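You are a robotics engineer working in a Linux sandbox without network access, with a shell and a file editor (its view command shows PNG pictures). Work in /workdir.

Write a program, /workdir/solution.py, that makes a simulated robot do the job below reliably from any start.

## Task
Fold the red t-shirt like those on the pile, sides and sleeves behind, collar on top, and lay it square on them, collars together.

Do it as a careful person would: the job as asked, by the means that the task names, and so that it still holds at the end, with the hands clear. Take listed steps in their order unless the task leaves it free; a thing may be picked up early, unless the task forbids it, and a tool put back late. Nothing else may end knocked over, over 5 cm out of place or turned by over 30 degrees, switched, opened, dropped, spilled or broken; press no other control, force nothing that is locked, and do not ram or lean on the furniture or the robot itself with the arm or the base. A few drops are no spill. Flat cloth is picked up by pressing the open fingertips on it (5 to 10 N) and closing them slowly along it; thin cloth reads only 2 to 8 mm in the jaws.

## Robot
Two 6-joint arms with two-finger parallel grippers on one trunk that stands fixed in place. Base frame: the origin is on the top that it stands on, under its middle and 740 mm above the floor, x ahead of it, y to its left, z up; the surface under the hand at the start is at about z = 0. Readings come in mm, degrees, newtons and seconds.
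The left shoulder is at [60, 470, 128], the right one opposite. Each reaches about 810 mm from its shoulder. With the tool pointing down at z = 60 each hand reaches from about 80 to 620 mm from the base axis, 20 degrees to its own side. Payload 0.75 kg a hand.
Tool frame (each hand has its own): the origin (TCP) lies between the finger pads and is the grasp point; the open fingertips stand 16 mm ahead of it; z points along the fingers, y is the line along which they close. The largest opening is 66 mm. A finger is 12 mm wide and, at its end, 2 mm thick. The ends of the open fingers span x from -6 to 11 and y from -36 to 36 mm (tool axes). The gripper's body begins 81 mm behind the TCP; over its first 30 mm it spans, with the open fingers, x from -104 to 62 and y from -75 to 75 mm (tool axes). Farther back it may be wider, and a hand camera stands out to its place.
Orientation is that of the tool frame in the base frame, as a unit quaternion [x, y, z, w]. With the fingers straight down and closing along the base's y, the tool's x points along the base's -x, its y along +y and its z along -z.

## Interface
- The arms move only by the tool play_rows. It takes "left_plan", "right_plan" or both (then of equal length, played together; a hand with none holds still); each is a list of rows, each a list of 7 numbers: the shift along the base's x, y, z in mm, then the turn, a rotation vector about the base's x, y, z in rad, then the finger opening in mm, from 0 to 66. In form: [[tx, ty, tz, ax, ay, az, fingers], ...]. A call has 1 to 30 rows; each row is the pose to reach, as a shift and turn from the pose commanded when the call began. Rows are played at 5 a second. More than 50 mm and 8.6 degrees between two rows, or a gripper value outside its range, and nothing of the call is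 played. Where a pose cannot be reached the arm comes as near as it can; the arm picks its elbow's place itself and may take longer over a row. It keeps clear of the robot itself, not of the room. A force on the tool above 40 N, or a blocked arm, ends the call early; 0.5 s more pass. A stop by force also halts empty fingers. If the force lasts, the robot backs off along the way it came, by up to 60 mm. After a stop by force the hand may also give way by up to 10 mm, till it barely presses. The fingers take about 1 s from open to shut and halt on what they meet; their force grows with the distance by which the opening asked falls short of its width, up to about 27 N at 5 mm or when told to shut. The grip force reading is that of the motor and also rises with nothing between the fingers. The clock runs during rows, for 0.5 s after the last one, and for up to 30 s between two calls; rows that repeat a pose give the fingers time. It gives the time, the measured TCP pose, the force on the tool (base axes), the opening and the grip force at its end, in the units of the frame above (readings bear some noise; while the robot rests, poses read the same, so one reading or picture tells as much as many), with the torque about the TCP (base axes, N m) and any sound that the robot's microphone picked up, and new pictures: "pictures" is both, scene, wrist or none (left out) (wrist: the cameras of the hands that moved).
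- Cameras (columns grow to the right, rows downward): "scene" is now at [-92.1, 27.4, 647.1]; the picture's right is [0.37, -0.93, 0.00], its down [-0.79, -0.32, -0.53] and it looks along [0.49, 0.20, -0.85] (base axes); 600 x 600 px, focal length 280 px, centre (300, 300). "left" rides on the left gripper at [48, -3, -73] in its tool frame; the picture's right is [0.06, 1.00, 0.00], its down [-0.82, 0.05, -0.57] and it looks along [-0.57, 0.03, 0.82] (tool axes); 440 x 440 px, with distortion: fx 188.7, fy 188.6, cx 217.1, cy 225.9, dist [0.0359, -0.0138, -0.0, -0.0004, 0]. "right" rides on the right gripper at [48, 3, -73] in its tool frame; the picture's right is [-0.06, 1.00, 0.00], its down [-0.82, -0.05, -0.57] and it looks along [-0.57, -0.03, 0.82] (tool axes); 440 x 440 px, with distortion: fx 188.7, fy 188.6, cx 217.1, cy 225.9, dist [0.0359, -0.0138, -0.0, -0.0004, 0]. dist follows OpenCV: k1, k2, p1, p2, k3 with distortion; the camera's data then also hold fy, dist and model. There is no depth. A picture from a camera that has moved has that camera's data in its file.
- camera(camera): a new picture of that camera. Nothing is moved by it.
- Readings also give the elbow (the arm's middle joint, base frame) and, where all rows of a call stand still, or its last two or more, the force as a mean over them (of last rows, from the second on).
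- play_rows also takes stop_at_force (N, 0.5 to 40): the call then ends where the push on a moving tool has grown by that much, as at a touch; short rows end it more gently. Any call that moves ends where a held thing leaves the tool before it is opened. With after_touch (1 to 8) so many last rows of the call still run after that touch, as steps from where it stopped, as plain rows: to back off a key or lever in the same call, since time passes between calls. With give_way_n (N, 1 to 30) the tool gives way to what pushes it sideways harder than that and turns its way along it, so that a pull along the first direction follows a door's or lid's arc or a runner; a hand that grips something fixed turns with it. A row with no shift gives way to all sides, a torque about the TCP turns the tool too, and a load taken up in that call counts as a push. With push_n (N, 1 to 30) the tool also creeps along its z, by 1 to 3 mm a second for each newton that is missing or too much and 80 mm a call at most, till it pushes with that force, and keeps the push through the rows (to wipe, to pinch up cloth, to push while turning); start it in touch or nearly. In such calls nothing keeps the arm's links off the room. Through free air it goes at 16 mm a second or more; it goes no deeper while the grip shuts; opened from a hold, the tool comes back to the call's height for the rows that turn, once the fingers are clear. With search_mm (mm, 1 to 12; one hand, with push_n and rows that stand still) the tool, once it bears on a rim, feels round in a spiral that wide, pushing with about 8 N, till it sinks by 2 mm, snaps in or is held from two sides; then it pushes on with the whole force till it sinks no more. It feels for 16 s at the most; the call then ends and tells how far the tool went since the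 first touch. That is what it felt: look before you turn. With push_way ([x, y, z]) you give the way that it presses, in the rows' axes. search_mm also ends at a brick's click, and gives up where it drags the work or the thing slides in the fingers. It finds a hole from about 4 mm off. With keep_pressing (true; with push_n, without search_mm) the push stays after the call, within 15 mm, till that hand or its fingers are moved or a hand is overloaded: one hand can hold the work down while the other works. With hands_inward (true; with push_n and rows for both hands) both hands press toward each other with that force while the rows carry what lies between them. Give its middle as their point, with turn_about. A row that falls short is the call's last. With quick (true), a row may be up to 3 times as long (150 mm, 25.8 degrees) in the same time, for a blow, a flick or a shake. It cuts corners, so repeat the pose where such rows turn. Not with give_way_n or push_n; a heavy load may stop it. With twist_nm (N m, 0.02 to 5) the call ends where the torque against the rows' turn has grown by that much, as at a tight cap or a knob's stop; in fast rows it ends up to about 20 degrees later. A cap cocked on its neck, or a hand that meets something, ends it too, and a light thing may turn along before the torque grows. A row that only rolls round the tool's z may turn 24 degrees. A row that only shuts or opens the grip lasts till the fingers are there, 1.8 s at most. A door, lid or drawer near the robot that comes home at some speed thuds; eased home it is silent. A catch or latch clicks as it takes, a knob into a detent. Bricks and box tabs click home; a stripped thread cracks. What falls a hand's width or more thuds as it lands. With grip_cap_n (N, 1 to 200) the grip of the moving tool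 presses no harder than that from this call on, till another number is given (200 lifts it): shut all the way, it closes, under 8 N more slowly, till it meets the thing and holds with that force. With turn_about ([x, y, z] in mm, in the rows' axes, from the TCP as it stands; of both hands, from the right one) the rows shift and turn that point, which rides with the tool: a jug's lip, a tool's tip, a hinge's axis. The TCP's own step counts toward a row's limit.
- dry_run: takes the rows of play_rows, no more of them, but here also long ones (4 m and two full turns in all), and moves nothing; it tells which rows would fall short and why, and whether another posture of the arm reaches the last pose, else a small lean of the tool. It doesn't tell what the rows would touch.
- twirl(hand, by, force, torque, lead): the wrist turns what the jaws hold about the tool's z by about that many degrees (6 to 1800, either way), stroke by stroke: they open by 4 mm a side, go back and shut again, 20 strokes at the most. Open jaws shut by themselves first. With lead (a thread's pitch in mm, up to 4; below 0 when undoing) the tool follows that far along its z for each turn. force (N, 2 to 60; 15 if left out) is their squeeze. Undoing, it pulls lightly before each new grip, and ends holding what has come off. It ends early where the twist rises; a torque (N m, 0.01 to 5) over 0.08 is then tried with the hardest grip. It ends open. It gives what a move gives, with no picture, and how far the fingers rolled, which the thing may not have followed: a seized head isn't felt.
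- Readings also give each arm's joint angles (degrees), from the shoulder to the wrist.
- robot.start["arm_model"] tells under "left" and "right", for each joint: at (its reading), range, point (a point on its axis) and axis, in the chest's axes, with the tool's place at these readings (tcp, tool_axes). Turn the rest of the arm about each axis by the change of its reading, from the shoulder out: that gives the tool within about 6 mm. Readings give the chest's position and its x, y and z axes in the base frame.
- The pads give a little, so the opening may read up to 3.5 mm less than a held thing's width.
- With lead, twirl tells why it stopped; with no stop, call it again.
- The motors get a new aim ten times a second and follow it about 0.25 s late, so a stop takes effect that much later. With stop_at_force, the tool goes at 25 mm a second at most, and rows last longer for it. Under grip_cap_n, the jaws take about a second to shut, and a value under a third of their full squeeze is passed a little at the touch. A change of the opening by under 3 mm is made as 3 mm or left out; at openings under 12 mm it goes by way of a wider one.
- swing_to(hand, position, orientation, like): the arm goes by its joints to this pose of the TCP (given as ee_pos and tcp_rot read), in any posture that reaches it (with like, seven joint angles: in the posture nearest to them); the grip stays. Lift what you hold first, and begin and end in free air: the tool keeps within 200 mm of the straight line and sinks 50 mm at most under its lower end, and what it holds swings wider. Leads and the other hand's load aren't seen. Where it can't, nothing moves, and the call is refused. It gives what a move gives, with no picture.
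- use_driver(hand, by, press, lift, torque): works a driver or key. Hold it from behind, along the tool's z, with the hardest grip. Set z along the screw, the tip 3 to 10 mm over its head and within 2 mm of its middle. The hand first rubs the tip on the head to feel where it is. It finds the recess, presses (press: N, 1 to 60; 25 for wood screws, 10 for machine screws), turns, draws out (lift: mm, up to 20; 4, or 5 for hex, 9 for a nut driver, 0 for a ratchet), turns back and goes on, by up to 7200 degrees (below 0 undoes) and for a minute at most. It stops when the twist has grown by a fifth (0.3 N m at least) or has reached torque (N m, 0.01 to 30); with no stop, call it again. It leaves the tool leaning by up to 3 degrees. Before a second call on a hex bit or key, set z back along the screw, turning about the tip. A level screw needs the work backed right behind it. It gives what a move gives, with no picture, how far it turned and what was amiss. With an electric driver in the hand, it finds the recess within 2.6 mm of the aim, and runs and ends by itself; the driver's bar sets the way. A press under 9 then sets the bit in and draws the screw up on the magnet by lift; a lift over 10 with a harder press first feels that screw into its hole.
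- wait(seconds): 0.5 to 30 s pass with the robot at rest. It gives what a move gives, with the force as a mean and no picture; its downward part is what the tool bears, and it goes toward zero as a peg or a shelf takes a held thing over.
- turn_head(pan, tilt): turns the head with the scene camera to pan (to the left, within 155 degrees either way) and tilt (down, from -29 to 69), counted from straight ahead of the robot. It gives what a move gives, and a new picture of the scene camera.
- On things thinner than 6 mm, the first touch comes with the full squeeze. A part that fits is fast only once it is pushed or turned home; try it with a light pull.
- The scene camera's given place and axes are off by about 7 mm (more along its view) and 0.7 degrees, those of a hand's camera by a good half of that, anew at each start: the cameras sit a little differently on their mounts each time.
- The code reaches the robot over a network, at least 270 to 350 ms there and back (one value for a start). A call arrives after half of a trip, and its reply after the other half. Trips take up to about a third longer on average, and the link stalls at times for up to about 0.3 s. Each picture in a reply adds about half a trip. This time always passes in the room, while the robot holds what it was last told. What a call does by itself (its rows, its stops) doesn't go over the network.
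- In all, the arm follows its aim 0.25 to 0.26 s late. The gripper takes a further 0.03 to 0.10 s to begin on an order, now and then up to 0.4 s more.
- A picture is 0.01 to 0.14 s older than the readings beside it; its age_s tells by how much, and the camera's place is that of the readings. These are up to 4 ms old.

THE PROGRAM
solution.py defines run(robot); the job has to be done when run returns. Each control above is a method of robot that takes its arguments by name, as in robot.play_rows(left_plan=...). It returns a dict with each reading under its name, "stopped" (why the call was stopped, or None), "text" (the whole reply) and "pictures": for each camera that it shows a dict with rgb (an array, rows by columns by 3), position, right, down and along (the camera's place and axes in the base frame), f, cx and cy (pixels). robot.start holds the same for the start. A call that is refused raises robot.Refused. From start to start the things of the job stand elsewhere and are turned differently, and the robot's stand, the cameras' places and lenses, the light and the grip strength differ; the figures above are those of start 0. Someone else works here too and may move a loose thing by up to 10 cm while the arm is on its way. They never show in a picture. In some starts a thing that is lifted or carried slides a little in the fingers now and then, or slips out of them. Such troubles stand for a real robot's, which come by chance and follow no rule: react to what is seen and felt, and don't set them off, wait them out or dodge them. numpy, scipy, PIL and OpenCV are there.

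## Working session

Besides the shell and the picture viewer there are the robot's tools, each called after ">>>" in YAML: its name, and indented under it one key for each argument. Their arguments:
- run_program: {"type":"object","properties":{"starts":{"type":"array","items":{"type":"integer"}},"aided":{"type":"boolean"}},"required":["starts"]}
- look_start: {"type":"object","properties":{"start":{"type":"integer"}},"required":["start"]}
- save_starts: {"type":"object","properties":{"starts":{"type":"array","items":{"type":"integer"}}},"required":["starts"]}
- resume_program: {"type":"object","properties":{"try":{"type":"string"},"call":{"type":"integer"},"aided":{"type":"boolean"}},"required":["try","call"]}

Start 0 reads:
time_s: 0.0
left_ee_pos: [278.8, 311.8, 326.6]
left_tcp_rot: [0.0, 1.0, 0.003, -0.004]
left_force: [0.1, 0.1, -1.0]
left_wrist_torque: [-0.02, -0.01, 0.01]
left_grip_width: 66.0
left_finger_force: 0.0
left_joint angles: [35.8, -13.7, 0.0, 85.7, 0.1, 108.7, 35.8]
left_elbow: [49.0, 478.0, 434.1]
right_ee_pos: [395.5, -469.4, 203.3]
right_tcp_rot: [0.001, 1.0, 0.001, -0.007]
right_force: [-0.1, -0.6, -0.3]
right_wrist_torque: [0.0, 0.02, 0.0]
right_grip_width: 66.0
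right_finger_force: 0.0
right_joint angles: [0.1, -3.7, 0.0, 99.1, 0.1, 85.5, 0.1]
right_elbow: [100.0, -470.0, 431.0]
chest position: [0.0, 0.0, 127.8]
chest axes: [[1.0, 0.0, 0.0], [0.0, 1.0, 0.0], [0.0, 0.0, 1.0]]
head pan, tilt: [22.0, 58.0]
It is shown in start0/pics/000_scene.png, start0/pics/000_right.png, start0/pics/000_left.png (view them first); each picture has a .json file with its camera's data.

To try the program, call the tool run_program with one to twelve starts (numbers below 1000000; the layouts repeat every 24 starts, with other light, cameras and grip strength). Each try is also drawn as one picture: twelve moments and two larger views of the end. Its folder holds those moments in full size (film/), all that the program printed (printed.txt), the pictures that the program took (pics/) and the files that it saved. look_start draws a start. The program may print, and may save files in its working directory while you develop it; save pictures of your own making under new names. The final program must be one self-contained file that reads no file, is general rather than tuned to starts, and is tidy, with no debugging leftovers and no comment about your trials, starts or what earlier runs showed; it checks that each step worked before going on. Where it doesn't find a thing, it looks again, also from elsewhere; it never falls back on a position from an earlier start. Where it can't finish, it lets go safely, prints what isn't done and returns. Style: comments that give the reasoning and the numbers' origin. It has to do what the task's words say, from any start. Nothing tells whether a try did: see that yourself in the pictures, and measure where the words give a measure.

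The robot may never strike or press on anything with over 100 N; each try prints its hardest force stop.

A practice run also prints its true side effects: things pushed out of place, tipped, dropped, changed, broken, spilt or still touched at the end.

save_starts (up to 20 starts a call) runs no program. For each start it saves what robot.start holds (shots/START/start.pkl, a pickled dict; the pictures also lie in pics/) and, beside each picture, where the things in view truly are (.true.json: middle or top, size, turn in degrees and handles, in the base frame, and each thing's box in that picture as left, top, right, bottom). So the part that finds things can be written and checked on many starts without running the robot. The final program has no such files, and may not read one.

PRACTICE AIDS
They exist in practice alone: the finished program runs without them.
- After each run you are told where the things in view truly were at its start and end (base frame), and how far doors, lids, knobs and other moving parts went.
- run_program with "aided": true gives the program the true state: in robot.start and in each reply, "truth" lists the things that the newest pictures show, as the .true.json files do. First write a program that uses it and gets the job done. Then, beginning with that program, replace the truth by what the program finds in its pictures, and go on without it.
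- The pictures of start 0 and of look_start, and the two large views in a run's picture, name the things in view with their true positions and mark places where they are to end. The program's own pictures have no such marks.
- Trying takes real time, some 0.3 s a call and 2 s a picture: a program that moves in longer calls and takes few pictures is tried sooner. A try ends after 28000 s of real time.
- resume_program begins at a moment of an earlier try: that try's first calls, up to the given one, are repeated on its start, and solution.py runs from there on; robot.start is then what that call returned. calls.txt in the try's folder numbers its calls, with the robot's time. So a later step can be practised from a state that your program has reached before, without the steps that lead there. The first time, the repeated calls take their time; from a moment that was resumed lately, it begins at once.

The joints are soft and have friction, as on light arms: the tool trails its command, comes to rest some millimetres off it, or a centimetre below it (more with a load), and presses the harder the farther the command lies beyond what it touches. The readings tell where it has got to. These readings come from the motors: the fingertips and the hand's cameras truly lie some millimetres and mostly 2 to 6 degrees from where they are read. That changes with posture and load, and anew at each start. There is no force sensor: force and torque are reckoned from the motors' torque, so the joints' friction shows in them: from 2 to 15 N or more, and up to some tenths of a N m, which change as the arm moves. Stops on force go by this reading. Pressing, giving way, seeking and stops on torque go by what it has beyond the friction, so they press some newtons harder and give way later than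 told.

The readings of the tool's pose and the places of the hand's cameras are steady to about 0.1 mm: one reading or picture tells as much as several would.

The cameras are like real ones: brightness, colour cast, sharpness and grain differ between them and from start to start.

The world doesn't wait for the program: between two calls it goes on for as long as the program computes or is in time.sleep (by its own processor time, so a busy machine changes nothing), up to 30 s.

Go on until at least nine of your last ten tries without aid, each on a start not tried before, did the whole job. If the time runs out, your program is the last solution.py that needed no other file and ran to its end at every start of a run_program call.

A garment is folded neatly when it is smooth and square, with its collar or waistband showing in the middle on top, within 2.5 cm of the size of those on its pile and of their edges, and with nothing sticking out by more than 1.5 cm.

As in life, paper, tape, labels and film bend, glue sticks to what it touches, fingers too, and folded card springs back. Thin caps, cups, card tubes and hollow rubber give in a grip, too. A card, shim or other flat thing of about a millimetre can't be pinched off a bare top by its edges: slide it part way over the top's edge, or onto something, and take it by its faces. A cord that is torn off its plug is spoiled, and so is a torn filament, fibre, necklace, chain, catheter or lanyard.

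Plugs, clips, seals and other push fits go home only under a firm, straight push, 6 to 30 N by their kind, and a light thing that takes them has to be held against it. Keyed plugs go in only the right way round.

```bash
cd /workdir; ls -laR . | head -50; cat start0/pics/*.json; nproc; free -g; python3 -V
```

```text
.:
total 16
drwxr-xr-x  4 agent agent 4096 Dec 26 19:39 .
drwxr-xr-x 22 root  root  4096 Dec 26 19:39 ..
drwxr-xr-x  2 agent agent 4096 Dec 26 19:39 pics
drwxr-xr-x  3 agent agent 4096 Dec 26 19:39 start0

./pics:
total 8
drwxr-xr-x 2 agent agent 4096 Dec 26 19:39 .
drwxr-xr-x 4 agent agent 4096 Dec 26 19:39 ..

./start0:
total 12
drwxr-xr-x 3 agent agent 4096 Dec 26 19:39 .
drwxr-xr-x 4 agent agent 4096 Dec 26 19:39 ..
drwxr-xr-x 2 agent agent 4096 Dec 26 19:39 pics

./start0/pics:
total 984
drwxr-xr-x 2 agent agent   4096 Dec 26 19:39 .
drwxr-xr-x 3 agent agent   4096 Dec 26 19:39 ..
-rw-r--r-- 1 agent agent    270 Jan  1  1970 000_left.json
-rw-r--r-- 1 agent agent 230903 Jan  1  1970 000_left.png
-rw-r--r-- 1 agent agent    273 Jan  1  1970 000_right.json
-rw-r--r-- 1 agent agent 276457 Jan  1  1970 000_right.png
-rw-r--r-- 1 agent agent    193 Jan  1  1970 000_scene.json
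-rw-r--r-- 1 agent agent 472206 Jan  1  1970 000_scene.png
{"position": [231.9, 308.8, 400.0], "right": [-0.0592, 0.9982, 0.0059], "down": [0.8218, 0.0454, 0.568], "along": [0.5667, 0.0384, -0.823], "f": 188.7, "cx": 217.1, "cy": 225.9, "fy": 188.6, "dist": [0.0359, -0.0138, -0.0, -0.0004, 0], "model": "radial", "age_s": 0.033}{"position": [349.2, -466.8, 277.3], "right": [0.0616, 0.9981, 0.0001], "down": [0.8247, -0.051, 0.5632], "along": [0.5622, -0.0346, -0.8263], "f": 188.7, "cx": 217.1, "cy": 225.9, "fy": 188.6, "dist": [0.0359, -0.0138, -0.0, -0.0004, 0], "model": "radial", "age_s": 0.053}{"position": [-92.1, 27.4, 647.1], "right": [0.3741, -0.9274, 0.0], "down": [-0.7861, -0.3171, -0.5305], "along": [0.492, 0.1985, -0.8477], "f": 279.9, "cx": 300.0, "cy": 300.0, "age_s": 0.025}2
               total        used        free      shared  buff/cache   available
Mem:               3           0           3           0           0           3
Swap:              0           0           0
Python 3.13.15
```

View /workdir/start0/pics/000_scene.png

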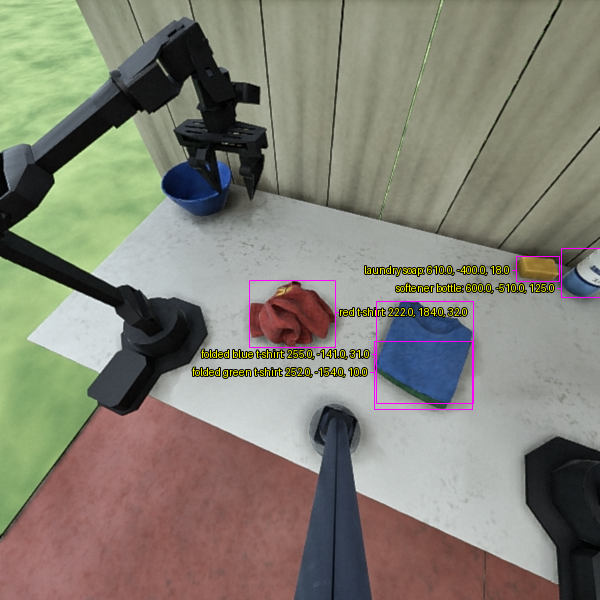

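View /workdir/start0/pics/000_right.png

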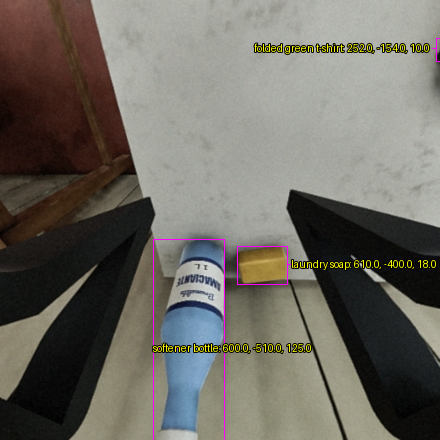

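View /workdir/start0/pics/000_left.png

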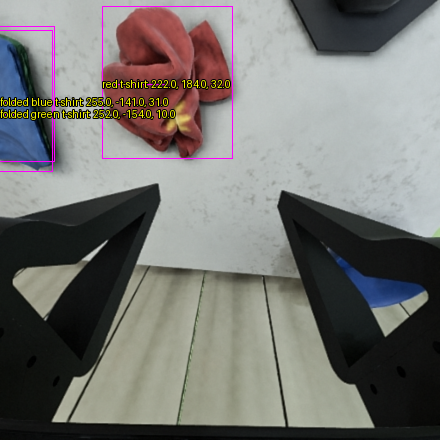

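>>> save_starts:
  starts: [0,1,2,3,4,5,6,7,8,9,10,11]

```text
shots/0: start.pkl, pics/000_scene.true.json, pics/000_right.true.json, pics/000_left.true.json
shots/1: start.pkl, pics/000_scene.true.json, pics/000_right.true.json, pics/000_left.true.json
shots/2: start.pkl, pics/000_scene.true.json, pics/000_right.true.json, pics/000_left.true.json
shots/3: start.pkl, pics/000_scene.true.json, pics/000_right.true.json, pics/000_left.true.json
shots/4: start.pkl, pics/000_scene.true.json, pics/000_right.true.json, pics/000_left.true.json
shots/5: start.pkl, pics/000_scene.true.json, pics/000_right.true.json, pics/000_left.true.json
shots/6: start.pkl, pics/000_scene.true.json, pics/000_right.true.json, pics/000_left.true.json
shots/7: start.pkl, pics/000_scene.true.json, pics/000_right.true.json, pics/000_left.true.json
shots/8: start.pkl, pics/000_scene.true.json, pics/000_right.true.json, pics/000_left.true.json
shots/9: start.pkl, pics/000_scene.true.json, pics/000_right.true.json, pics/000_left.true.json
shots/10: start.pkl, pics/000_scene.true.json, pics/000_right.true.json, pics/000_left.true.json
shots/11: start.pkl, pics/000_scene.true.json, pics/000_right.true.json, pics/000_left.true.json
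```

>>> look_start:
  start: 1

```text
time_s: 0.0
left_ee_pos: [309.3, 398.1, 288.5]
left_tcp_rot: [0.0, 1.0, 0.002, -0.005]
left_force: [0.6, 0.8, 0.1]
left_wrist_torque: [0.0, -0.04, -0.02]
left_grip_width: 66.1
left_finger_force: 0.1
left_joint angles: [16.1, -17.4, 0.0, 96.6, 0.0, 101.5, 16.1]
left_elbow: [27.8, 479.1, 431.9]
right_ee_pos: [395.4, -469.5, 203.2]
right_tcp_rot: [0.0, 1.0, 0.0, -0.008]
right_force: [0.4, -0.4, 0.9]
right_wrist_torque: [0.03, -0.02, -0.04]
right_grip_width: 66.1
right_finger_force: 0.1
right_joint angles: [0.1, -3.8, 0.0, 99.2, 0.0, 85.5, 0.0]
right_elbow: [100.2, -470.1, 431.1]
chest position: [-0.0, 0.1, 128.1]
chest axes: [[1.0, 0.0, 0.0], [0.0, 1.0, 0.0], [0.0, 0.0, 1.0]]
head pan, tilt: [26.1, 66.1]
pictures: runs/002_start1/pics/000_scene.png, runs/002_start1/pics/000_right.png, runs/002_start1/pics/000_left.png
```

>>> save_starts:
  starts: [12,13,14,15,16,17,18,19,20,21,22,23,24,25,48]

```text
shots/12: start.pkl, pics/000_scene.true.json, pics/000_right.true.json, pics/000_left.true.json
shots/13: start.pkl, pics/000_scene.true.json, pics/000_right.true.json, pics/000_left.true.json
shots/14: start.pkl, pics/000_scene.true.json, pics/000_right.true.json, pics/000_left.true.json
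shots/15: start.pkl, pics/000_scene.true.json, pics/000_right.true.json, pics/000_left.true.json
shots/16: start.pkl, pics/000_scene.true.json, pics/000_right.true.json, pics/000_left.true.json
shots/17: start.pkl, pics/000_scene.true.json, pics/000_right.true.json, pics/000_left.true.json
shots/18: start.pkl, pics/000_scene.true.json, pics/000_right.true.json, pics/000_left.true.json
shots/19: start.pkl, pics/000_scene.true.json, pics/000_right.true.json, pics/000_left.true.json
shots/20: start.pkl, pics/000_scene.true.json, pics/000_right.true.json, pics/000_left.true.json
shots/21: start.pkl, pics/000_scene.true.json, pics/000_right.true.json, pics/000_left.true.json
shots/22: start.pkl, pics/000_scene.true.json, pics/000_right.true.json, pics/000_left.true.json
shots/23: start.pkl, pics/000_scene.true.json, pics/000_right.true.json, pics/000_left.true.json
shots/24: start.pkl, pics/000_scene.true.json, pics/000_right.true.json, pics/000_left.true.json
shots/25: start.pkl, pics/000_scene.true.json, pics/000_right.true.json, pics/000_left.true.json
shots/48: start.pkl, pics/000_scene.true.json, pics/000_right.true.json, pics/000_left.true.json
```

```bash
cd /workdir; cat shots/0/pics/000_scene.true.json; echo; python3 -c "
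import pickle
d=pickle.load(open('shots/0/start.pkl','rb'))
for k,v in d.items():
    if k=='pictures':
        for c,p in v.items(): print(c,{a:(b if a!='rgb' else b.shape) for a,b in p.items()})
    else: print(k,':',v)
"; pip list 2>/dev/null; which gcc g++ cc clang
```

```text
{"time_s": 0.0, "things": [{"name": "red t-shirt", "centre": [222.0, 184.0, 32.0], "corners": [[332.0, 203.0, 7.0], [217.0, 302.0, 15.0], [131.0, 198.0, 31.0], [249.0, 78.0, 4.0]], "top_z": 103.0, "own_corners": [[177.0, 192.0, 2.0], [220.0, 171.0, 1.0], [262.0, 101.0, 1.0], [225.0, 293.0, 4.0]], "lies_open": 0.21, "neck": [276.0, 205.0, 2.0], "box": [249, 280, 335, 347]}, {"name": "softener bottle", "centre": [600.0, -510.0, 125.0], "size": [80.0, 76.0, 250.0], "yaw": -98.0, "tilt": 0, "foot_top_z": [0.0, 250.0], "box": [561, 248, 600, 297]}, {"name": "laundry soap", "centre": [610.0, -400.0, 18.0], "size": [84.0, 56.0, 36.0], "yaw": -78.0, "tilt": 0, "foot_top_z": [0.0, 36.0], "box": [516, 256, 559, 281]}, {"name": "folded blue t-shirt", "centre": [255.0, -141.0, 31.0], "size": [189.0, 229.0, 21.0], "yaw": -99.0, "tilt": 0, "foot_top_z": [21.0, 42.0], "box": [376, 301, 473, 403]}, {"name": "folded green t-shirt", "centre": [252.0, -154.0, 10.0], "size": [189.0, 229.0, 21.0], "yaw": -101.0, "tilt": 0, "foot_top_z": [-2.0, 22.0], "box": [374, 341, 472, 409]}]}
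stopped : None
text : time_s: 0.0
left_ee_pos: [278.8, 311.8, 326.6]
left_tcp_rot: [0.0, 1.0, 0.003, -0.004]
left_force: [0.1, 0.1, -1.0]
left_wrist_torque: [-0.02, -0.01, 0.01]
left_grip_width: 66.0
left_finger_force: 0.0
left_joint angles: [35.8, -13.7, 0.0, 85.7, 0.1, 108.7, 35.8]
left_elbow: [49.0, 478.0, 434.1]
right_ee_pos: [395.5, -469.4, 203.3]
right_tcp_rot: [0.001, 1.0, 0.001, -0.007]
right_force: [-0.1, -0.6, -0.3]
right_wrist_torque: [0.0, 0.02, 0.0]
right_grip_width: 66.0
right_finger_force: 0.0
right_joint angles: [0.1, -3.7, 0.0, 99.1, 0.1, 85.5, 0.1]
right_elbow: [100.0, -470.0, 431.0]
chest position: [0.0, 0.0, 127.8]
chest axes: [[1.0, 0.0, 0.0], [0.0, 1.0, 0.0], [0.0, 0.0, 1.0]]
head pan, tilt: [22.0, 58.0]
time_s : 0.0
left_ee_pos : [278.8, 311.8, 326.6]
left_tcp_rot : [0.0, 1.0, 0.003, -0.004]
left_force : [0.1, 0.1, -1.0]
left_wrist_torque : [-0.02, -0.01, 0.01]
left_grip_width : 66.0
left_finger_force : 0.0
left_joint angles : [35.8, -13.7, 0.0, 85.7, 0.1, 108.7, 35.8]
left_elbow : [49.0, 478.0, 434.1]
right_ee_pos : [395.5, -469.4, 203.3]
right_tcp_rot : [0.001, 1.0, 0.001, -0.007]
right_force : [-0.1, -0.6, -0.3]
right_wrist_torque : [0.0, 0.02, 0.0]
right_grip_width : 66.0
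right_finger_force : 0.0
right_joint angles : [0.1, -3.7, 0.0, 99.1, 0.1, 85.5, 0.1]
right_elbow : [100.0, -470.0, 431.0]
chest position : [0.0, 0.0, 127.8]
chest axes : [[1.0, 0.0, 0.0], [0.0, 1.0, 0.0], [0.0, 0.0, 1.0]]
head pan, tilt : [22.0, 58.0]
scene {'position': array([-92.1,  27.4, 647.1]), 'right': array([ 0.3741, -0.9274,  0.    ]), 'down': array([-0.7861, -0.3171, -0.5305]), 'along': array([ 0.492 ,  0.1985, -0.8477]), 'f': 279.9, 'cx': 300.0, 'cy': 300.0, 'age_s': 0.025, 'rgb': (600, 600, 3)}
right {'position': array([ 349.2, -466.8,  277.3]), 'right': array([6.160e-02, 9.981e-01, 1.000e-04]), 'down': array([ 0.8247, -0.051 ,  0.5632]), 'along': array([ 0.5622, -0.0346, -0.8263]), 'f': 188.7, 'cx': 217.1, 'cy': 225.9, 'fy': 188.6, 'dist': array([ 0.0359, -0.0138, -0.    , -0.0004,  0.    ]), 'model': 'radial', 'age_s': 0.053, 'rgb': (440, 440, 3)}
left {'position': array([231.9, 308.8, 400. ]), 'right': array([-0.0592,  0.9982,  0.0059]), 'down': array([0.8218, 0.0454, 0.568 ]), 'along': array([ 0.5667,  0.0384, -0.823 ]), 'f': 188.7, 'cx': 217.1, 'cy': 225.9, 'fy': 188.6, 'dist': array([ 0.0359, -0.0138, -0.    , -0.0004,  0.    ]), 'model': 'radial', 'age_s': 0.033, 'rgb': (440, 440, 3)}
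arm_model : {'left': {'at': [35.82, -13.7, 0.0, 85.7, 0.08, 108.65, 35.78], 'range': [[-175.0, 175.0], [-104.0, 70.0], [0.0, 0.0], [2.0, 178.0], [-175.0, 175.0], [-105.0, 126.0], [-175.0, 175.0]], 'point': [[60.0, 470.0, -48.0], [60.0, 470.0, 0.0], [60.0, 470.0, 0.0], [49.3, 477.7, 305.6], [203.5, 366.4, 367.4], [280.7, 310.7, 398.3], [279.6, 311.3, 293.6]], 'axis': [[0.0, 0.0, -1.0], [0.5853, 0.8108, 0.0], [0.0, 0.0, 0.0], [0.5853, 0.8108, 0.0], [-0.7712, 0.5566, -0.309], [0.5856, 0.8106, -0.0013], [0.01, -0.0057, 0.9999]], 'slides': [False, False, False, False, False, False, False], 'tcp': [278.7, 311.9, 198.6], 'tool_axes': [[-1.0, 0.0003, 0.0092], [0.0004, 1.0, 0.0057], [-0.0092, 0.0057, -0.9999]]}, 'right': {'at': [0.07, -3.73, 0.0, 99.12, 0.07, 85.49, 0.1], 'range': [[-175.0, 175.0], [-104.0, 70.0], [0.0, 0.0], [2.0, 178.0], [-175.0, 175.0], [-105.0, 126.0], [-175.0, 175.0]], 'point': [[60.0, -470.0, -48.0], [60.0, -470.0, 0.0], [60.0, -470.0, 0.0], [99.9, -470.0, 303.3], [299.0, -469.7, 284.5], [398.6, -469.6, 275.1], [397.0, -469.5, 170.4]], 'axis': [[0.0, 0.0, 1.0], [-0.0012, 1.0, 0.0], [0.0, 0.0, 0.0], [-0.0012, 1.0, 0.0], [0.9956, 0.0012, -0.094], [-0.0011, 1.0, 0.0013], [-0.0154, 0.0013, -0.9999]], 'slides': [False, False, False, False, False, False, False], 'tcp': [395.6, -469.3, 75.4], 'tool_axes': [[-0.9999, 0.0014, 0.0146], [0.0014, 1.0, 0.0013], [-0.0146, 0.0013, -0.9999]]}}which: no gcc in (/usr/local/sbin:/usr/local/bin:/usr/sbin:/usr/bin:/sbin:/bin)
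which: no g++ in (/usr/local/sbin:/usr/local/bin:/usr/sbin:/usr/bin:/sbin:/bin)
which: no cc in (/usr/local/sbin:/usr/local/bin:/usr/sbin:/usr/bin:/sbin:/bin)
which: no clang in (/usr/local/sbin:/usr/local/bin:/usr/sbin:/usr/bin:/sbin:/bin)
```

```bash
cd /workdir; python3 -c "
import importlib.metadata as m
print([(d.name,d.version) for d in m.distributions()])
"
mkdir -p tools out; cat > tools/montage_starts.py <<'E'
import pickle,json,numpy as np,cv2
ims=[]
for s in range(24):
    d=pickle.load(open(f'shots/{s}/start.pkl','rb'))
    im=d['pictures']['scene']['rgb'][:,:,::-1].copy()
    cv2.putText(im,str(s),(10,30),0,1,(0,255,255),2)
    ims.append(im)
    t=json.load(open(f'shots/{s}/pics/000_scene.true.json'))
    print(s,d['head pan, tilt'],d['pictures']['scene']['position'],d['pictures']['scene']['f'])
    for th in t['things']:
        print('   ',{k:v for k,v in th.items() if k not in('box','corners','tilt')})
for k in range(4):
    cv2.imwrite(f'out/starts{k}.png',np.vstack([np.hstack(ims[k*6+r*3:k*6+r*3+3]) for r in range(2)]))
E
python3 tools/montage_starts.py
```

```text
[('opencv-python-headless', '4.12.0.88'), ('PyOpenGL', '3.1.10'), ('scipy', '1.16.1'), ('pillow', '12.3.0'), ('fsspec', '2024.12.0'), ('numpy', '2.3.5'), ('absl-py', '2.2.2'), ('glfw', '2.10.0'), ('mujoco', '3.10.0'), ('etils', '1.12.0'), ('typing_extensions', '4.15.0'), ('importlib_resources', '6.4.4'), ('zipp', '3.21.0')]
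0 [22.0, 58.0] [-92.1  27.4 647.1] 279.9
    {'name': 'red t-shirt', 'centre': [222.0, 184.0, 32.0], 'top_z': 103.0, 'own_corners': [[177.0, 192.0, 2.0], [220.0, 171.0, 1.0], [262.0, 101.0, 1.0], [225.0, 293.0, 4.0]], 'lies_open': 0.21, 'neck': [276.0, 205.0, 2.0]}
    {'name': 'softener bottle', 'centre': [600.0, -510.0, 125.0], 'size': [80.0, 76.0, 250.0], 'yaw': -98.0, 'foot_top_z': [0.0, 250.0]}
    {'name': 'laundry soap', 'centre': [610.0, -400.0, 18.0], 'size': [84.0, 56.0, 36.0], 'yaw': -78.0, 'foot_top_z': [0.0, 36.0]}
    {'name': 'folded blue t-shirt', 'centre': [255.0, -141.0, 31.0], 'size': [189.0, 229.0, 21.0], 'yaw': -99.0, 'foot_top_z': [21.0, 42.0]}
    {'name': 'folded green t-shirt', 'centre': [252.0, -154.0, 10.0], 'size': [189.0, 229.0, 21.0], 'yaw': -101.0, 'foot_top_z': [-2.0, 22.0]}
1 [26.1, 66.1] [-103.8   27.5  637.3] 277.7
    {'name': 'red t-shirt', 'centre': [90.0, 149.0, 32.0], 'top_z': 103.0, 'own_corners': [[44.0, 151.0, 2.0], [90.0, 135.0, 1.0], [141.0, 72.0, 1.0], [78.0, 257.0, 4.0]], 'lies_open': 0.21, 'neck': [140.0, 176.0, 2.0]}
    {'name': 'softener bottle', 'centre': [550.0, -560.0, 125.0], 'size': [80.0, 76.0, 250.0], 'yaw': -98.0, 'foot_top_z': [0.0, 250.0]}
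    {'name': 'laundry soap', 'centre': [560.0, -450.0, 18.0], 'size': [84.0, 56.0, 36.0], 'yaw': -78.0, 'foot_top_z': [0.0, 36.0]}
    {'name': 'plastic bowl', 'centre': [490.0, 600.0, 48.0], 'size': [220.0, 220.0, 96.0], 'yaw': -90.0, 'foot_top_z': [0.0, 96.0]}
    {'name': 'folded blue t-shirt', 'centre': [118.0, -197.0, 31.0], 'size': [189.0, 229.0, 21.0], 'yaw': -79.0, 'foot_top_z': [21.0, 42.0]}
    {'name': 'folded green t-shirt', 'centre': [120.0, -199.0, 10.0], 'size': [189.0, 229.0, 21.0], 'yaw': -82.0, 'foot_top_z': [-2.0, 22.0]}Traceback (most recent call last):
  File "/workdir/tools/montage_starts.py", line 9, in <module>
    print(s,d['head pan, tilt'],d['pictures']['scene']['position'],d['pictures']['scene']['f'])
            ~^^^^^^^^^^^^^^^^^^
KeyError: 'head pan, tilt'
```

```bash
cd /workdir; sed -i "s/d\['head pan, tilt'\]/d.get('head pan, tilt')/" tools/montage_starts.py; python3 tools/montage_starts.py | sed "s/'//g"; python3 -c "
import pickle
d=pickle.load(open('shots/2/start.pkl','rb'));print(d['text'])"
```

```text
0 [22.0, 58.0] [-92.1  27.4 647.1] 279.9
    {name: red t-shirt, centre: [222.0, 184.0, 32.0], top_z: 103.0, own_corners: [[177.0, 192.0, 2.0], [220.0, 171.0, 1.0], [262.0, 101.0, 1.0], [225.0, 293.0, 4.0]], lies_open: 0.21, neck: [276.0, 205.0, 2.0]}
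    {name: softener bottle, centre: [600.0, -510.0, 125.0], size: [80.0, 76.0, 250.0], yaw: -98.0, foot_top_z: [0.0, 250.0]}
    {name: laundry soap, centre: [610.0, -400.0, 18.0], size: [84.0, 56.0, 36.0], yaw: -78.0, foot_top_z: [0.0, 36.0]}
    {name: folded blue t-shirt, centre: [255.0, -141.0, 31.0], size: [189.0, 229.0, 21.0], yaw: -99.0, foot_top_z: [21.0, 42.0]}
    {name: folded green t-shirt, centre: [252.0, -154.0, 10.0], size: [189.0, 229.0, 21.0], yaw: -101.0, foot_top_z: [-2.0, 22.0]}
1 [26.1, 66.1] [-103.8   27.5  637.3] 277.7
    {name: red t-shirt, centre: [90.0, 149.0, 32.0], top_z: 103.0, own_corners: [[44.0, 151.0, 2.0], [90.0, 135.0, 1.0], [141.0, 72.0, 1.0], [78.0, 257.0, 4.0]], lies_open: 0.21, neck: [140.0, 176.0, 2.0]}
    {name: softener bottle, centre: [550.0, -560.0, 125.0], size: [80.0, 76.0, 250.0], yaw: -98.0, foot_top_z: [0.0, 250.0]}
    {name: laundry soap, centre: [560.0, -450.0, 18.0], size: [84.0, 56.0, 36.0], yaw: -78.0, foot_top_z: [0.0, 36.0]}
    {name: plastic bowl, centre: [490.0, 600.0, 48.0], size: [220.0, 220.0, 96.0], yaw: -90.0, foot_top_z: [0.0, 96.0]}
    {name: folded blue t-shirt, centre: [118.0, -197.0, 31.0], size: [189.0, 229.0, 21.0], yaw: -79.0, foot_top_z: [21.0, 42.0]}
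    {name: folded green t-shirt, centre: [120.0, -199.0, 10.0], size: [189.0, 229.0, 21.0], yaw: -82.0, foot_top_z: [-2.0, 22.0]}
2 None [-4.1038e+03  3.3000e+00  1.3661e+03] 342.3
    {name: red t-shirt, centre: [51.0, 211.0, 32.0], top_z: 103.0, own_corners: [[5.0, 208.0, 2.0], [52.0, 197.0, 1.0], [110.0, 141.0, 1.0], [26.0, 317.0, 4.0]], lies_open: 0.21, neck: [97.0, 245.0, 2.0]}
    {name: softener bottle, centre: [500.0, -510.0, 125.0], size: [80.0, 76.0, 250.0], yaw: -98.0, foot_top_z: [0.0, 250.0]}
    {name: laundry soap, centre: [510.0, -400.0, 18.0], size: [84.0, 56.0, 36.0], yaw: -78.0, foot_top_z: [0.0, 36.0]}
    {name: folded blue t-shirt, centre: [176.0, -184.0, 31.0], size: [189.0, 229.0, 21.0], yaw: -64.0, foot_top_z: [21.0, 42.0]}
    {name: folded green t-shirt, centre: [178.0, -194.0, 10.0], size: [189.0, 229.0, 21.0], yaw: -67.0, foot_top_z: [-2.0, 22.0]}
    {name: plastic bowl, centre: [440.0, 650.0, 48.0], size: [220.0, 220.0, 96.0], yaw: -90.0, foot_top_z: [0.0, 96.0]}
3 [17.1, 52.8] [-84.2  23.4 653.9] 228.9
    {name: red t-shirt, centre: [169.0, 197.0, 32.0], top_z: 103.0, own_corners: [[124.0, 209.0, 2.0], [165.0, 183.0, 1.0], [200.0, 110.0, 1.0], [182.0, 305.0, 4.0]], lies_open: 0.21, neck: [224.0, 212.0, 2.0]}
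    {name: softener bottle, centre: [600.0, -510.0, 125.0], size: [80.0, 76.0, 250.0], yaw: -98.0, foot_top_z: [0.0, 250.0]}
    {name: laundry soap, centre: [610.0, -400.0, 18.0], size: [84.0, 56.0, 36.0], yaw: -78.0, foot_top_z: [0.0, 36.0]}
    {name: plastic bowl, centre: [540.0, 650.0, 48.0], size: [220.0, 220.0, 96.0], yaw: -90.0, foot_top_z: [0.0, 96.0]}
    {name: folded blue t-shirt, centre: [182.0, -163.0, 31.0], size: [189.0, 229.0, 21.0], yaw: -92.0, foot_top_z: [21.0, 42.0]}
    {name: folded green t-shirt, centre: [180.0, -174.0, 10.0], size: [189.0, 229.0, 21.0], yaw: -95.0, foot_top_z: [-2.0, 22.0]}
4 [38.7, 63.9] [-108.7   41.   639.9] 286.5
    {name: red t-shirt, centre: [93.0, 211.0, 32.0], top_z: 103.0, own_corners: [[48.0, 223.0, 2.0], [89.0, 197.0, 1.0], [125.0, 125.0, 1.0], [105.0, 319.0, 4.0]], lies_open: 0.21, neck: [148.0, 227.0, 2.0]}
    {name: softener bottle, centre: [500.0, -510.0, 125.0], size: [80.0, 76.0, 250.0], yaw: -98.0, foot_top_z: [0.0, 250.0]}
    {name: laundry soap, centre: [510.0, -400.0, 18.0], size: [84.0, 56.0, 36.0], yaw: -78.0, foot_top_z: [0.0, 36.0]}
    {name: folded blue t-shirt, centre: [79.0, -213.0, 31.0], size: [189.0, 229.0, 21.0], yaw: -97.0, foot_top_z: [21.0, 42.0]}
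5 [30.4, 62.6] [-101.8   34.1  641.4] 290.2
    {name: red t-shirt, centre: [141.0, 243.0, 32.0], top_z: 103.0, own_corners: [[100.0, 264.0, 2.0], [135.0, 230.0, 1.0], [153.0, 151.0, 1.0], [177.0, 345.0, 4.0]], lies_open: 0.21, neck: [198.0, 246.0, 2.0]}
    {name: softener bottle, centre: [550.0, -460.0, 125.0], size: [80.0, 76.0, 250.0], yaw: -98.0, foot_top_z: [0.0, 250.0]}
    {name: laundry soap, centre: [560.0, -350.0, 18.0], size: [84.0, 56.0, 36.0], yaw: -78.0, foot_top_z: [0.0, 36.0]}
6 [29.0, 61.1] [-99.3  33.6 643.2] 251.4
    {name: red t-shirt, centre: [129.0, 221.0, 32.0], top_z: 103.0, own_corners: [[85.0, 237.0, 2.0], [124.0, 208.0, 1.0], [154.0, 133.0, 1.0], [149.0, 328.0, 4.0]], lies_open: 0.21, neck: [185.0, 233.0, 2.0]}
    {name: softener bottle, centre: [550.0, -510.0, 125.0], size: [80.0, 76.0, 250.0], yaw: -98.0, foot_top_z: [0.0, 250.0]}
    {name: laundry soap, centre: [560.0, -400.0, 18.0], size: [84.0, 56.0, 36.0], yaw: -78.0, foot_top_z: [0.0, 36.0]}
    {name: folded blue t-shirt, centre: [215.0, -131.0, 31.0], size: [189.0, 229.0, 21.0], yaw: -76.0, foot_top_z: [21.0, 42.0]}
    {name: plastic bowl, centre: [490.0, 650.0, 48.0], size: [220.0, 220.0, 96.0], yaw: -90.0, foot_top_z: [0.0, 96.0]}
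    {name: folded green t-shirt, centre: [217.0, -133.0, 10.0], size: [189.0, 229.0, 21.0], yaw: -78.0, foot_top_z: [-2.0, 22.0]}
7 [14.9, 68.8] [-103.1   15.2  634.6] 234.3
    {name: red t-shirt, centre: [105.0, 160.0, 32.0], top_z: 103.0, own_corners: [[58.0, 159.0, 2.0], [105.0, 145.0, 1.0], [158.0, 85.0, 1.0], [87.0, 267.0, 4.0]], lies_open: 0.21, neck: [153.0, 189.0, 2.0]}
    {name: softener bottle, centre: [550.0, -560.0, 125.0], size: [80.0, 76.0, 250.0], yaw: -98.0, foot_top_z: [0.0, 250.0]}
    {name: laundry soap, centre: [560.0, -450.0, 18.0], size: [84.0, 56.0, 36.0], yaw: -78.0, foot_top_z: [0.0, 36.0]}
    {name: plastic bowl, centre: [490.0, 600.0, 48.0], size: [220.0, 220.0, 96.0], yaw: -90.0, foot_top_z: [0.0, 96.0]}
8 [50.5, 63.8] [-118.1   50.8  640. ] 261.4
    {name: red t-shirt, centre: [74.0, 167.0, 32.0], top_z: 103.0, own_corners: [[28.0, 173.0, 2.0], [72.0, 153.0, 1.0], [117.0, 86.0, 1.0], [71.0, 276.0, 4.0]], lies_open: 0.21, neck: [126.0, 190.0, 2.0]}
    {name: softener bottle, centre: [550.0, -460.0, 125.0], size: [80.0, 76.0, 250.0], yaw: -98.0, foot_top_z: [0.0, 250.0]}
    {name: laundry soap, centre: [560.0, -350.0, 18.0], size: [84.0, 56.0, 36.0], yaw: -78.0, foot_top_z: [0.0, 36.0]}
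    {name: plastic bowl, centre: [490.0, 700.0, 48.0], size: [220.0, 220.0, 96.0], yaw: -90.0, foot_top_z: [0.0, 96.0]}
    {name: folded blue t-shirt, centre: [134.0, -191.0, 31.0], size: [189.0, 229.0, 21.0], yaw: -71.0, foot_top_z: [21.0, 42.0]}
    {name: folded green t-shirt, centre: [137.0, -197.0, 10.0], size: [189.0, 229.0, 21.0], yaw: -73.0, foot_top_z: [-2.0, 22.0]}
9 [47.0, 68.8] [-119.8   43.1  634.5] 305.1
    {name: red t-shirt, centre: [22.0, 209.0, 32.0], top_z: 103.0, own_corners: [[-20.0, 227.0, 2.0], [17.0, 196.0, 1.0], [41.0, 119.0, 1.0], [50.0, 314.0, 4.0]], lies_open: 0.21, neck: [79.0, 216.0, 2.0]}
    {name: softener bottle, centre: [500.0, -510.0, 125.0], size: [80.0, 76.0, 250.0], yaw: -98.0, foot_top_z: [0.0, 250.0]}
    {name: laundry soap, centre: [510.0, -400.0, 18.0], size: [84.0, 56.0, 36.0], yaw: -78.0, foot_top_z: [0.0, 36.0]}
    {name: plastic bowl, centre: [440.0, 650.0, 48.0], size: [220.0, 220.0, 96.0], yaw: -90.0, foot_top_z: [0.0, 96.0]}
10 [23.2, 66.3] [-102.7   24.5  637.1] 307.7
    {name: red t-shirt, centre: [144.0, 50.0, 32.0], top_z: 103.0, own_corners: [[98.0, 50.0, 2.0], [144.0, 36.0, 1.0], [198.0, -26.0, 1.0], [128.0, 157.0, 4.0]], lies_open: 0.21, neck: [194.0, 79.0, 2.0]}
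    {name: softener bottle, centre: [550.0, -560.0, 125.0], size: [80.0, 76.0, 250.0], yaw: -98.0, foot_top_z: [0.0, 250.0]}
    {name: laundry soap, centre: [560.0, -450.0, 18.0], size: [84.0, 56.0, 36.0], yaw: -78.0, foot_top_z: [0.0, 36.0]}
    {name: folded blue t-shirt, centre: [70.0, -214.0, 31.0], size: [189.0, 229.0, 21.0], yaw: -88.0, foot_top_z: [21.0, 42.0]}
11 [19.3, 59.9] [-93.1  23.4 644.6] 302.6
    {name: red t-shirt, centre: [174.0, 90.0, 32.0], top_z: 103.0, own_corners: [[128.0, 86.0, 2.0], [176.0, 76.0, 1.0], [234.0, 20.0, 1.0], [148.0, 195.0, 4.0]], lies_open: 0.21, neck: [220.0, 124.0, 2.0]}
    {name: softener bottle, centre: [600.0, -510.0, 125.0], size: [80.0, 76.0, 250.0], yaw: -98.0, foot_top_z: [0.0, 250.0]}
    {name: laundry soap, centre: [610.0, -400.0, 18.0], size: [84.0, 56.0, 36.0], yaw: -78.0, foot_top_z: [0.0, 36.0]}
    {name: plastic bowl, centre: [540.0, 650.0, 48.0], size: [220.0, 220.0, 96.0], yaw: -90.0, foot_top_z: [0.0, 96.0]}
    {name: folded blue t-shirt, centre: [78.0, -225.0, 31.0], size: [189.0, 229.0, 21.0], yaw: -87.0, foot_top_z: [21.0, 42.0]}
    {name: folded green t-shirt, centre: [79.0, -232.0, 10.0], size: [189.0, 229.0, 21.0], yaw: -90.0, foot_top_z: [-2.0, 22.0]}
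12 [18.2, 62.4] [-95.8  21.1 641.6] 289.8
    {name: red t-shirt, centre: [120.0, 107.0, 32.0], top_z: 103.0, own_corners: [[76.0, 123.0, 2.0], [115.0, 93.0, 1.0], [143.0, 17.0, 1.0], [142.0, 213.0, 4.0]], lies_open: 0.21, neck: [176.0, 117.0, 2.0]}
    {name: softener bottle, centre: [500.0, -510.0, 125.0], size: [80.0, 76.0, 250.0], yaw: -98.0, foot_top_z: [0.0, 250.0]}
    {name: laundry soap, centre: [510.0, -400.0, 18.0], size: [84.0, 56.0, 36.0], yaw: -78.0, foot_top_z: [0.0, 36.0]}
    {name: plastic bowl, centre: [440.0, 650.0, 48.0], size: [220.0, 220.0, 96.0], yaw: -90.0, foot_top_z: [0.0, 96.0]}
13 [22.4, 68.8] [-105.6   22.5  634.6] 269.9
    {name: red t-shirt, centre: [56.0, 166.0, 32.0], top_z: 103.0, own_corners: [[15.0, 187.0, 2.0], [50.0, 154.0, 1.0], [70.0, 75.0, 1.0], [90.0, 269.0, 4.0]], lies_open: 0.21, neck: [113.0, 170.0, 2.0]}
    {name: softener bottle, centre: [450.0, -560.0, 125.0], size: [80.0, 76.0, 250.0], yaw: -98.0, foot_top_z: [0.0, 250.0]}
    {name: laundry soap, centre: [460.0, -450.0, 18.0], size: [84.0, 56.0, 36.0], yaw: -78.0, foot_top_z: [0.0, 36.0]}
    {name: plastic bowl, centre: [390.0, 600.0, 48.0], size: [220.0, 220.0, 96.0], yaw: -90.0, foot_top_z: [0.0, 96.0]}
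14 [37.5, 62.4] [-106.4   41.2  641.6] 252.0
    {name: red t-shirt, centre: [110.0, 143.0, 32.0], top_z: 103.0, own_corners: [[65.0, 133.0, 2.0], [113.0, 129.0, 1.0], [178.0, 81.0, 1.0], [71.0, 244.0, 4.0]], lies_open: 0.21, neck: [152.0, 182.0, 2.0]}
    {name: softener bottle, centre: [550.0, -460.0, 125.0], size: [80.0, 76.0, 250.0], yaw: -98.0, foot_top_z: [0.0, 250.0]}
    {name: laundry soap, centre: [560.0, -350.0, 18.0], size: [84.0, 56.0, 36.0], yaw: -78.0, foot_top_z: [0.0, 36.0]}
    {name: folded blue t-shirt, centre: [185.0, -183.0, 31.0], size: [189.0, 229.0, 21.0], yaw: -67.0, foot_top_z: [21.0, 42.0]}
    {name: folded green t-shirt, centre: [187.0, -191.0, 10.0], size: [189.0, 229.0, 21.0], yaw: -70.0, foot_top_z: [-2.0, 22.0]}
    {name: plastic bowl, centre: [490.0, 700.0, 48.0], size: [220.0, 220.0, 96.0], yaw: -90.0, foot_top_z: [0.0, 96.0]}
15 [43.3, 62.6] [-111.    46.2  641.3] 241.1
    {name: red t-shirt, centre: [112.0, 170.0, 32.0], top_z: 103.0, own_corners: [[68.0, 186.0, 2.0], [107.0, 156.0, 1.0], [135.0, 80.0, 1.0], [134.0, 276.0, 4.0]], lies_open: 0.21, neck: [168.0, 180.0, 2.0]}
    {name: softener bottle, centre: [550.0, -560.0, 125.0], size: [80.0, 76.0, 250.0], yaw: -98.0, foot_top_z: [0.0, 250.0]}
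    {name: laundry soap, centre: [560.0, -450.0, 18.0], size: [84.0, 56.0, 36.0], yaw: -78.0, foot_top_z: [0.0, 36.0]}
    {name: folded blue t-shirt, centre: [213.0, -150.0, 31.0], size: [189.0, 229.0, 21.0], yaw: -81.0, foot_top_z: [21.0, 42.0]}
    {name: folded green t-shirt, centre: [215.0, -152.0, 10.0], size: [189.0, 229.0, 21.0], yaw: -83.0, foot_top_z: [-2.0, 22.0]}
16 [51.3, 64.8] [-119.7   50.3  638.8] 255.1
    {name: red t-shirt, centre: [15.0, 179.0, 32.0], top_z: 103.0, own_corners: [[-31.0, 172.0, 2.0], [17.0, 165.0, 1.0], [79.0, 113.0, 1.0], [-18.0, 283.0, 4.0]], lies_open: 0.21, neck: [59.0, 216.0, 2.0]}
    {name: softener bottle, centre: [500.0, -510.0, 125.0], size: [80.0, 76.0, 250.0], yaw: -98.0, foot_top_z: [0.0, 250.0]}
    {name: laundry soap, centre: [510.0, -400.0, 18.0], size: [84.0, 56.0, 36.0], yaw: -78.0, foot_top_z: [0.0, 36.0]}
    {name: folded blue t-shirt, centre: [107.0, -203.0, 31.0], size: [189.0, 229.0, 21.0], yaw: -118.0, foot_top_z: [21.0, 42.0]}
    {name: folded green t-shirt, centre: [100.0, -205.0, 10.0], size: [189.0, 229.0, 21.0], yaw: -121.0, foot_top_z: [-2.0, 22.0]}
17 [30.0, 53.5] [-92.   39.2 652.9] 297.5
    {name: red t-shirt, centre: [243.0, 183.0, 32.0], top_z: 103.0, own_corners: [[199.0, 169.0, 2.0], [248.0, 169.0, 1.0], [316.0, 126.0, 1.0], [197.0, 281.0, 4.0]], lies_open: 0.21, neck: [282.0, 225.0, 2.0]}
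    {name: softener bottle, centre: [600.0, -510.0, 125.0], size: [80.0, 76.0, 250.0], yaw: -98.0, foot_top_z: [0.0, 250.0]}
    {name: laundry soap, centre: [610.0, -400.0, 18.0], size: [84.0, 56.0, 36.0], yaw: -78.0, foot_top_z: [0.0, 36.0]}
    {name: folded blue t-shirt, centre: [243.0, -93.0, 31.0], size: [189.0, 229.0, 21.0], yaw: -113.0, foot_top_z: [21.0, 42.0]}
    {name: folded green t-shirt, centre: [237.0, -95.0, 10.0], size: [189.0, 229.0, 21.0], yaw: -115.0, foot_top_z: [-2.0, 22.0]}
18 [41.7, 61.8] [-108.9   45.5  642.3] 305.6
    {name: red t-shirt, centre: [92.0, 149.0, 32.0], top_z: 103.0, own_corners: [[47.0, 157.0, 2.0], [90.0, 135.0, 1.0], [131.0, 65.0, 1.0], [95.0, 257.0, 4.0]], lies_open: 0.21, neck: [146.0, 169.0, 2.0]}
    {name: softener bottle, centre: [550.0, -560.0, 125.0], size: [80.0, 76.0, 250.0], yaw: -98.0, foot_top_z: [0.0, 250.0]}
    {name: laundry soap, centre: [560.0, -450.0, 18.0], size: [84.0, 56.0, 36.0], yaw: -78.0, foot_top_z: [0.0, 36.0]}
    {name: plastic bowl, centre: [490.0, 600.0, 48.0], size: [220.0, 220.0, 96.0], yaw: -90.0, foot_top_z: [0.0, 96.0]}
    {name: folded blue t-shirt, centre: [138.0, -198.0, 31.0], size: [189.0, 229.0, 21.0], yaw: -68.0, foot_top_z: [21.0, 42.0]}
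    {name: folded green t-shirt, centre: [140.0, -206.0, 10.0], size: [189.0, 229.0, 21.0], yaw: -71.0, foot_top_z: [-2.0, 22.0]}
19 [48.4, 62.1] [-114.8   50.8  642. ] 248.3
    {name: red t-shirt, centre: [81.0, 205.0, 32.0], top_z: 103.0, own_corners: [[37.0, 192.0, 2.0], [85.0, 191.0, 1.0], [153.0, 146.0, 1.0], [37.0, 304.0, 4.0]], lies_open: 0.21, neck: [121.0, 246.0, 2.0]}
    {name: softener bottle, centre: [550.0, -460.0, 125.0], size: [80.0, 76.0, 250.0], yaw: -98.0, foot_top_z: [0.0, 250.0]}
    {name: laundry soap, centre: [560.0, -350.0, 18.0], size: [84.0, 56.0, 36.0], yaw: -78.0, foot_top_z: [0.0, 36.0]}
    {name: plastic bowl, centre: [490.0, 700.0, 48.0], size: [220.0, 220.0, 96.0], yaw: -90.0, foot_top_z: [0.0, 96.0]}
20 [40.7, 68.8] [-115.4   38.4  634.6] 271.2
    {name: red t-shirt, centre: [12.0, 156.0, 32.0], top_z: 103.0, own_corners: [[-34.0, 153.0, 2.0], [13.0, 142.0, 1.0], [71.0, 85.0, 1.0], [-12.0, 262.0, 4.0]], lies_open: 0.21, neck: [59.0, 189.0, 2.0]}
    {name: softener bottle, centre: [450.0, -560.0, 125.0], size: [80.0, 76.0, 250.0], yaw: -98.0, foot_top_z: [0.0, 250.0]}
    {name: laundry soap, centre: [460.0, -450.0, 18.0], size: [84.0, 56.0, 36.0], yaw: -78.0, foot_top_z: [0.0, 36.0]}
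    {name: plastic bowl, centre: [390.0, 600.0, 48.0], size: [220.0, 220.0, 96.0], yaw: -90.0, foot_top_z: [0.0, 96.0]}
21 [42.2, 68.8] [-116.4   39.5  634.6] 271.0
    {name: red t-shirt, centre: [101.0, 155.0, 32.0], top_z: 103.0, own_corners: [[59.0, 173.0, 2.0], [96.0, 142.0, 1.0], [121.0, 65.0, 1.0], [128.0, 260.0, 4.0]], lies_open: 0.21, neck: [158.0, 163.0, 2.0]}
    {name: softener bottle, centre: [600.0, -510.0, 125.0], size: [80.0, 76.0, 250.0], yaw: -98.0, foot_top_z: [0.0, 250.0]}
    {name: laundry soap, centre: [610.0, -400.0, 18.0], size: [84.0, 56.0, 36.0], yaw: -78.0, foot_top_z: [0.0, 36.0]}
    {name: plastic bowl, centre: [540.0, 650.0, 48.0], size: [220.0, 220.0, 96.0], yaw: -90.0, foot_top_z: [0.0, 96.0]}
    {name: folded blue t-shirt, centre: [208.0, -114.0, 31.0], size: [189.0, 229.0, 21.0], yaw: -88.0, foot_top_z: [21.0, 42.0]}
    {name: folded green t-shirt, centre: [207.0, -122.0, 10.0], size: [189.0, 229.0, 21.0], yaw: -91.0, foot_top_z: [-2.0, 22.0]}
22 [27.4, 60.8] [-98.2  32.1 643.4] 278.0
    {name: red t-shirt, centre: [152.0, 136.0, 32.0], top_z: 103.0, own_corners: [[107.0, 145.0, 2.0], [149.0, 122.0, 1.0], [188.0, 51.0, 1.0], [159.0, 244.0, 4.0]], lies_open: 0.21, neck: [206.0, 154.0, 2.0]}
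    {name: softener bottle, centre: [550.0, -460.0, 125.0], size: [80.0, 76.0, 250.0], yaw: -98.0, foot_top_z: [0.0, 250.0]}
    {name: laundry soap, centre: [560.0, -350.0, 18.0], size: [84.0, 56.0, 36.0], yaw: -78.0, foot_top_z: [0.0, 36.0]}
    {name: plastic bowl, centre: [490.0, 700.0, 48.0], size: [220.0, 220.0, 96.0], yaw: -90.0, foot_top_z: [0.0, 96.0]}
23 [25.6, 67.5] [-105.3   26.2  635.8] 303.8
    {name: red t-shirt, centre: [85.0, 159.0, 32.0], top_z: 103.0, own_corners: [[39.0, 159.0, 2.0], [85.0, 145.0, 1.0], [138.0, 83.0, 1.0], [71.0, 266.0, 4.0]], lies_open: 0.21, neck: [135.0, 187.0, 2.0]}
    {name: softener bottle, centre: [550.0, -560.0, 125.0], size: [80.0, 76.0, 250.0], yaw: -98.0, foot_top_z: [0.0, 250.0]}
    {name: laundry soap, centre: [560.0, -450.0, 18.0], size: [84.0, 56.0, 36.0], yaw: -78.0, foot_top_z: [0.0, 36.0]}
    {name: folded blue t-shirt, centre: [104.0, -200.0, 31.0], size: [189.0, 229.0, 21.0], yaw: -69.0, foot_top_z: [21.0, 42.0]}
    {name: folded green t-shirt, centre: [107.0, -207.0, 10.0], size: [189.0, 229.0, 21.0], yaw: -72.0, foot_top_z: [-2.0, 22.0]}
time_s: 0.0
left_ee_pos: [297.5, 341.3, 301.5]
left_tcp_rot: [0.0, 1.0, 0.003, -0.004]
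left_force: [0.2, 0.8, 0.3]
left_wrist_torque: [0.02, 0.02, 0.0]
left_grip_width: 66.0
left_finger_force: 0.1
left_joint angles: [28.5, -15.0, 0.0, 91.9, 0.0, 103.7, 28.4]
left_elbow: [42.0, 479.9, 433.0]
right_ee_pos: [395.5, -469.2, 203.3]
right_tcp_rot: [0.0, 1.0, 0.0, -0.007]
right_force: [0.5, 0.0, 0.2]
right_wrist_torque: [0.03, -0.01, -0.04]
right_grip_width: 66.0
right_finger_force: 0.0
right_joint angles: [0.1, -3.8, 0.0, 99.2, 0.0, 85.4, 0.0]
right_elbow: [99.8, -469.9, 431.0]
chest position: [-0.1, -0.1, 128.1]
chest axes: [[1.0, 0.0, 0.0], [0.0, 1.0, 0.0], [0.0, 0.0, 1.0]]
```

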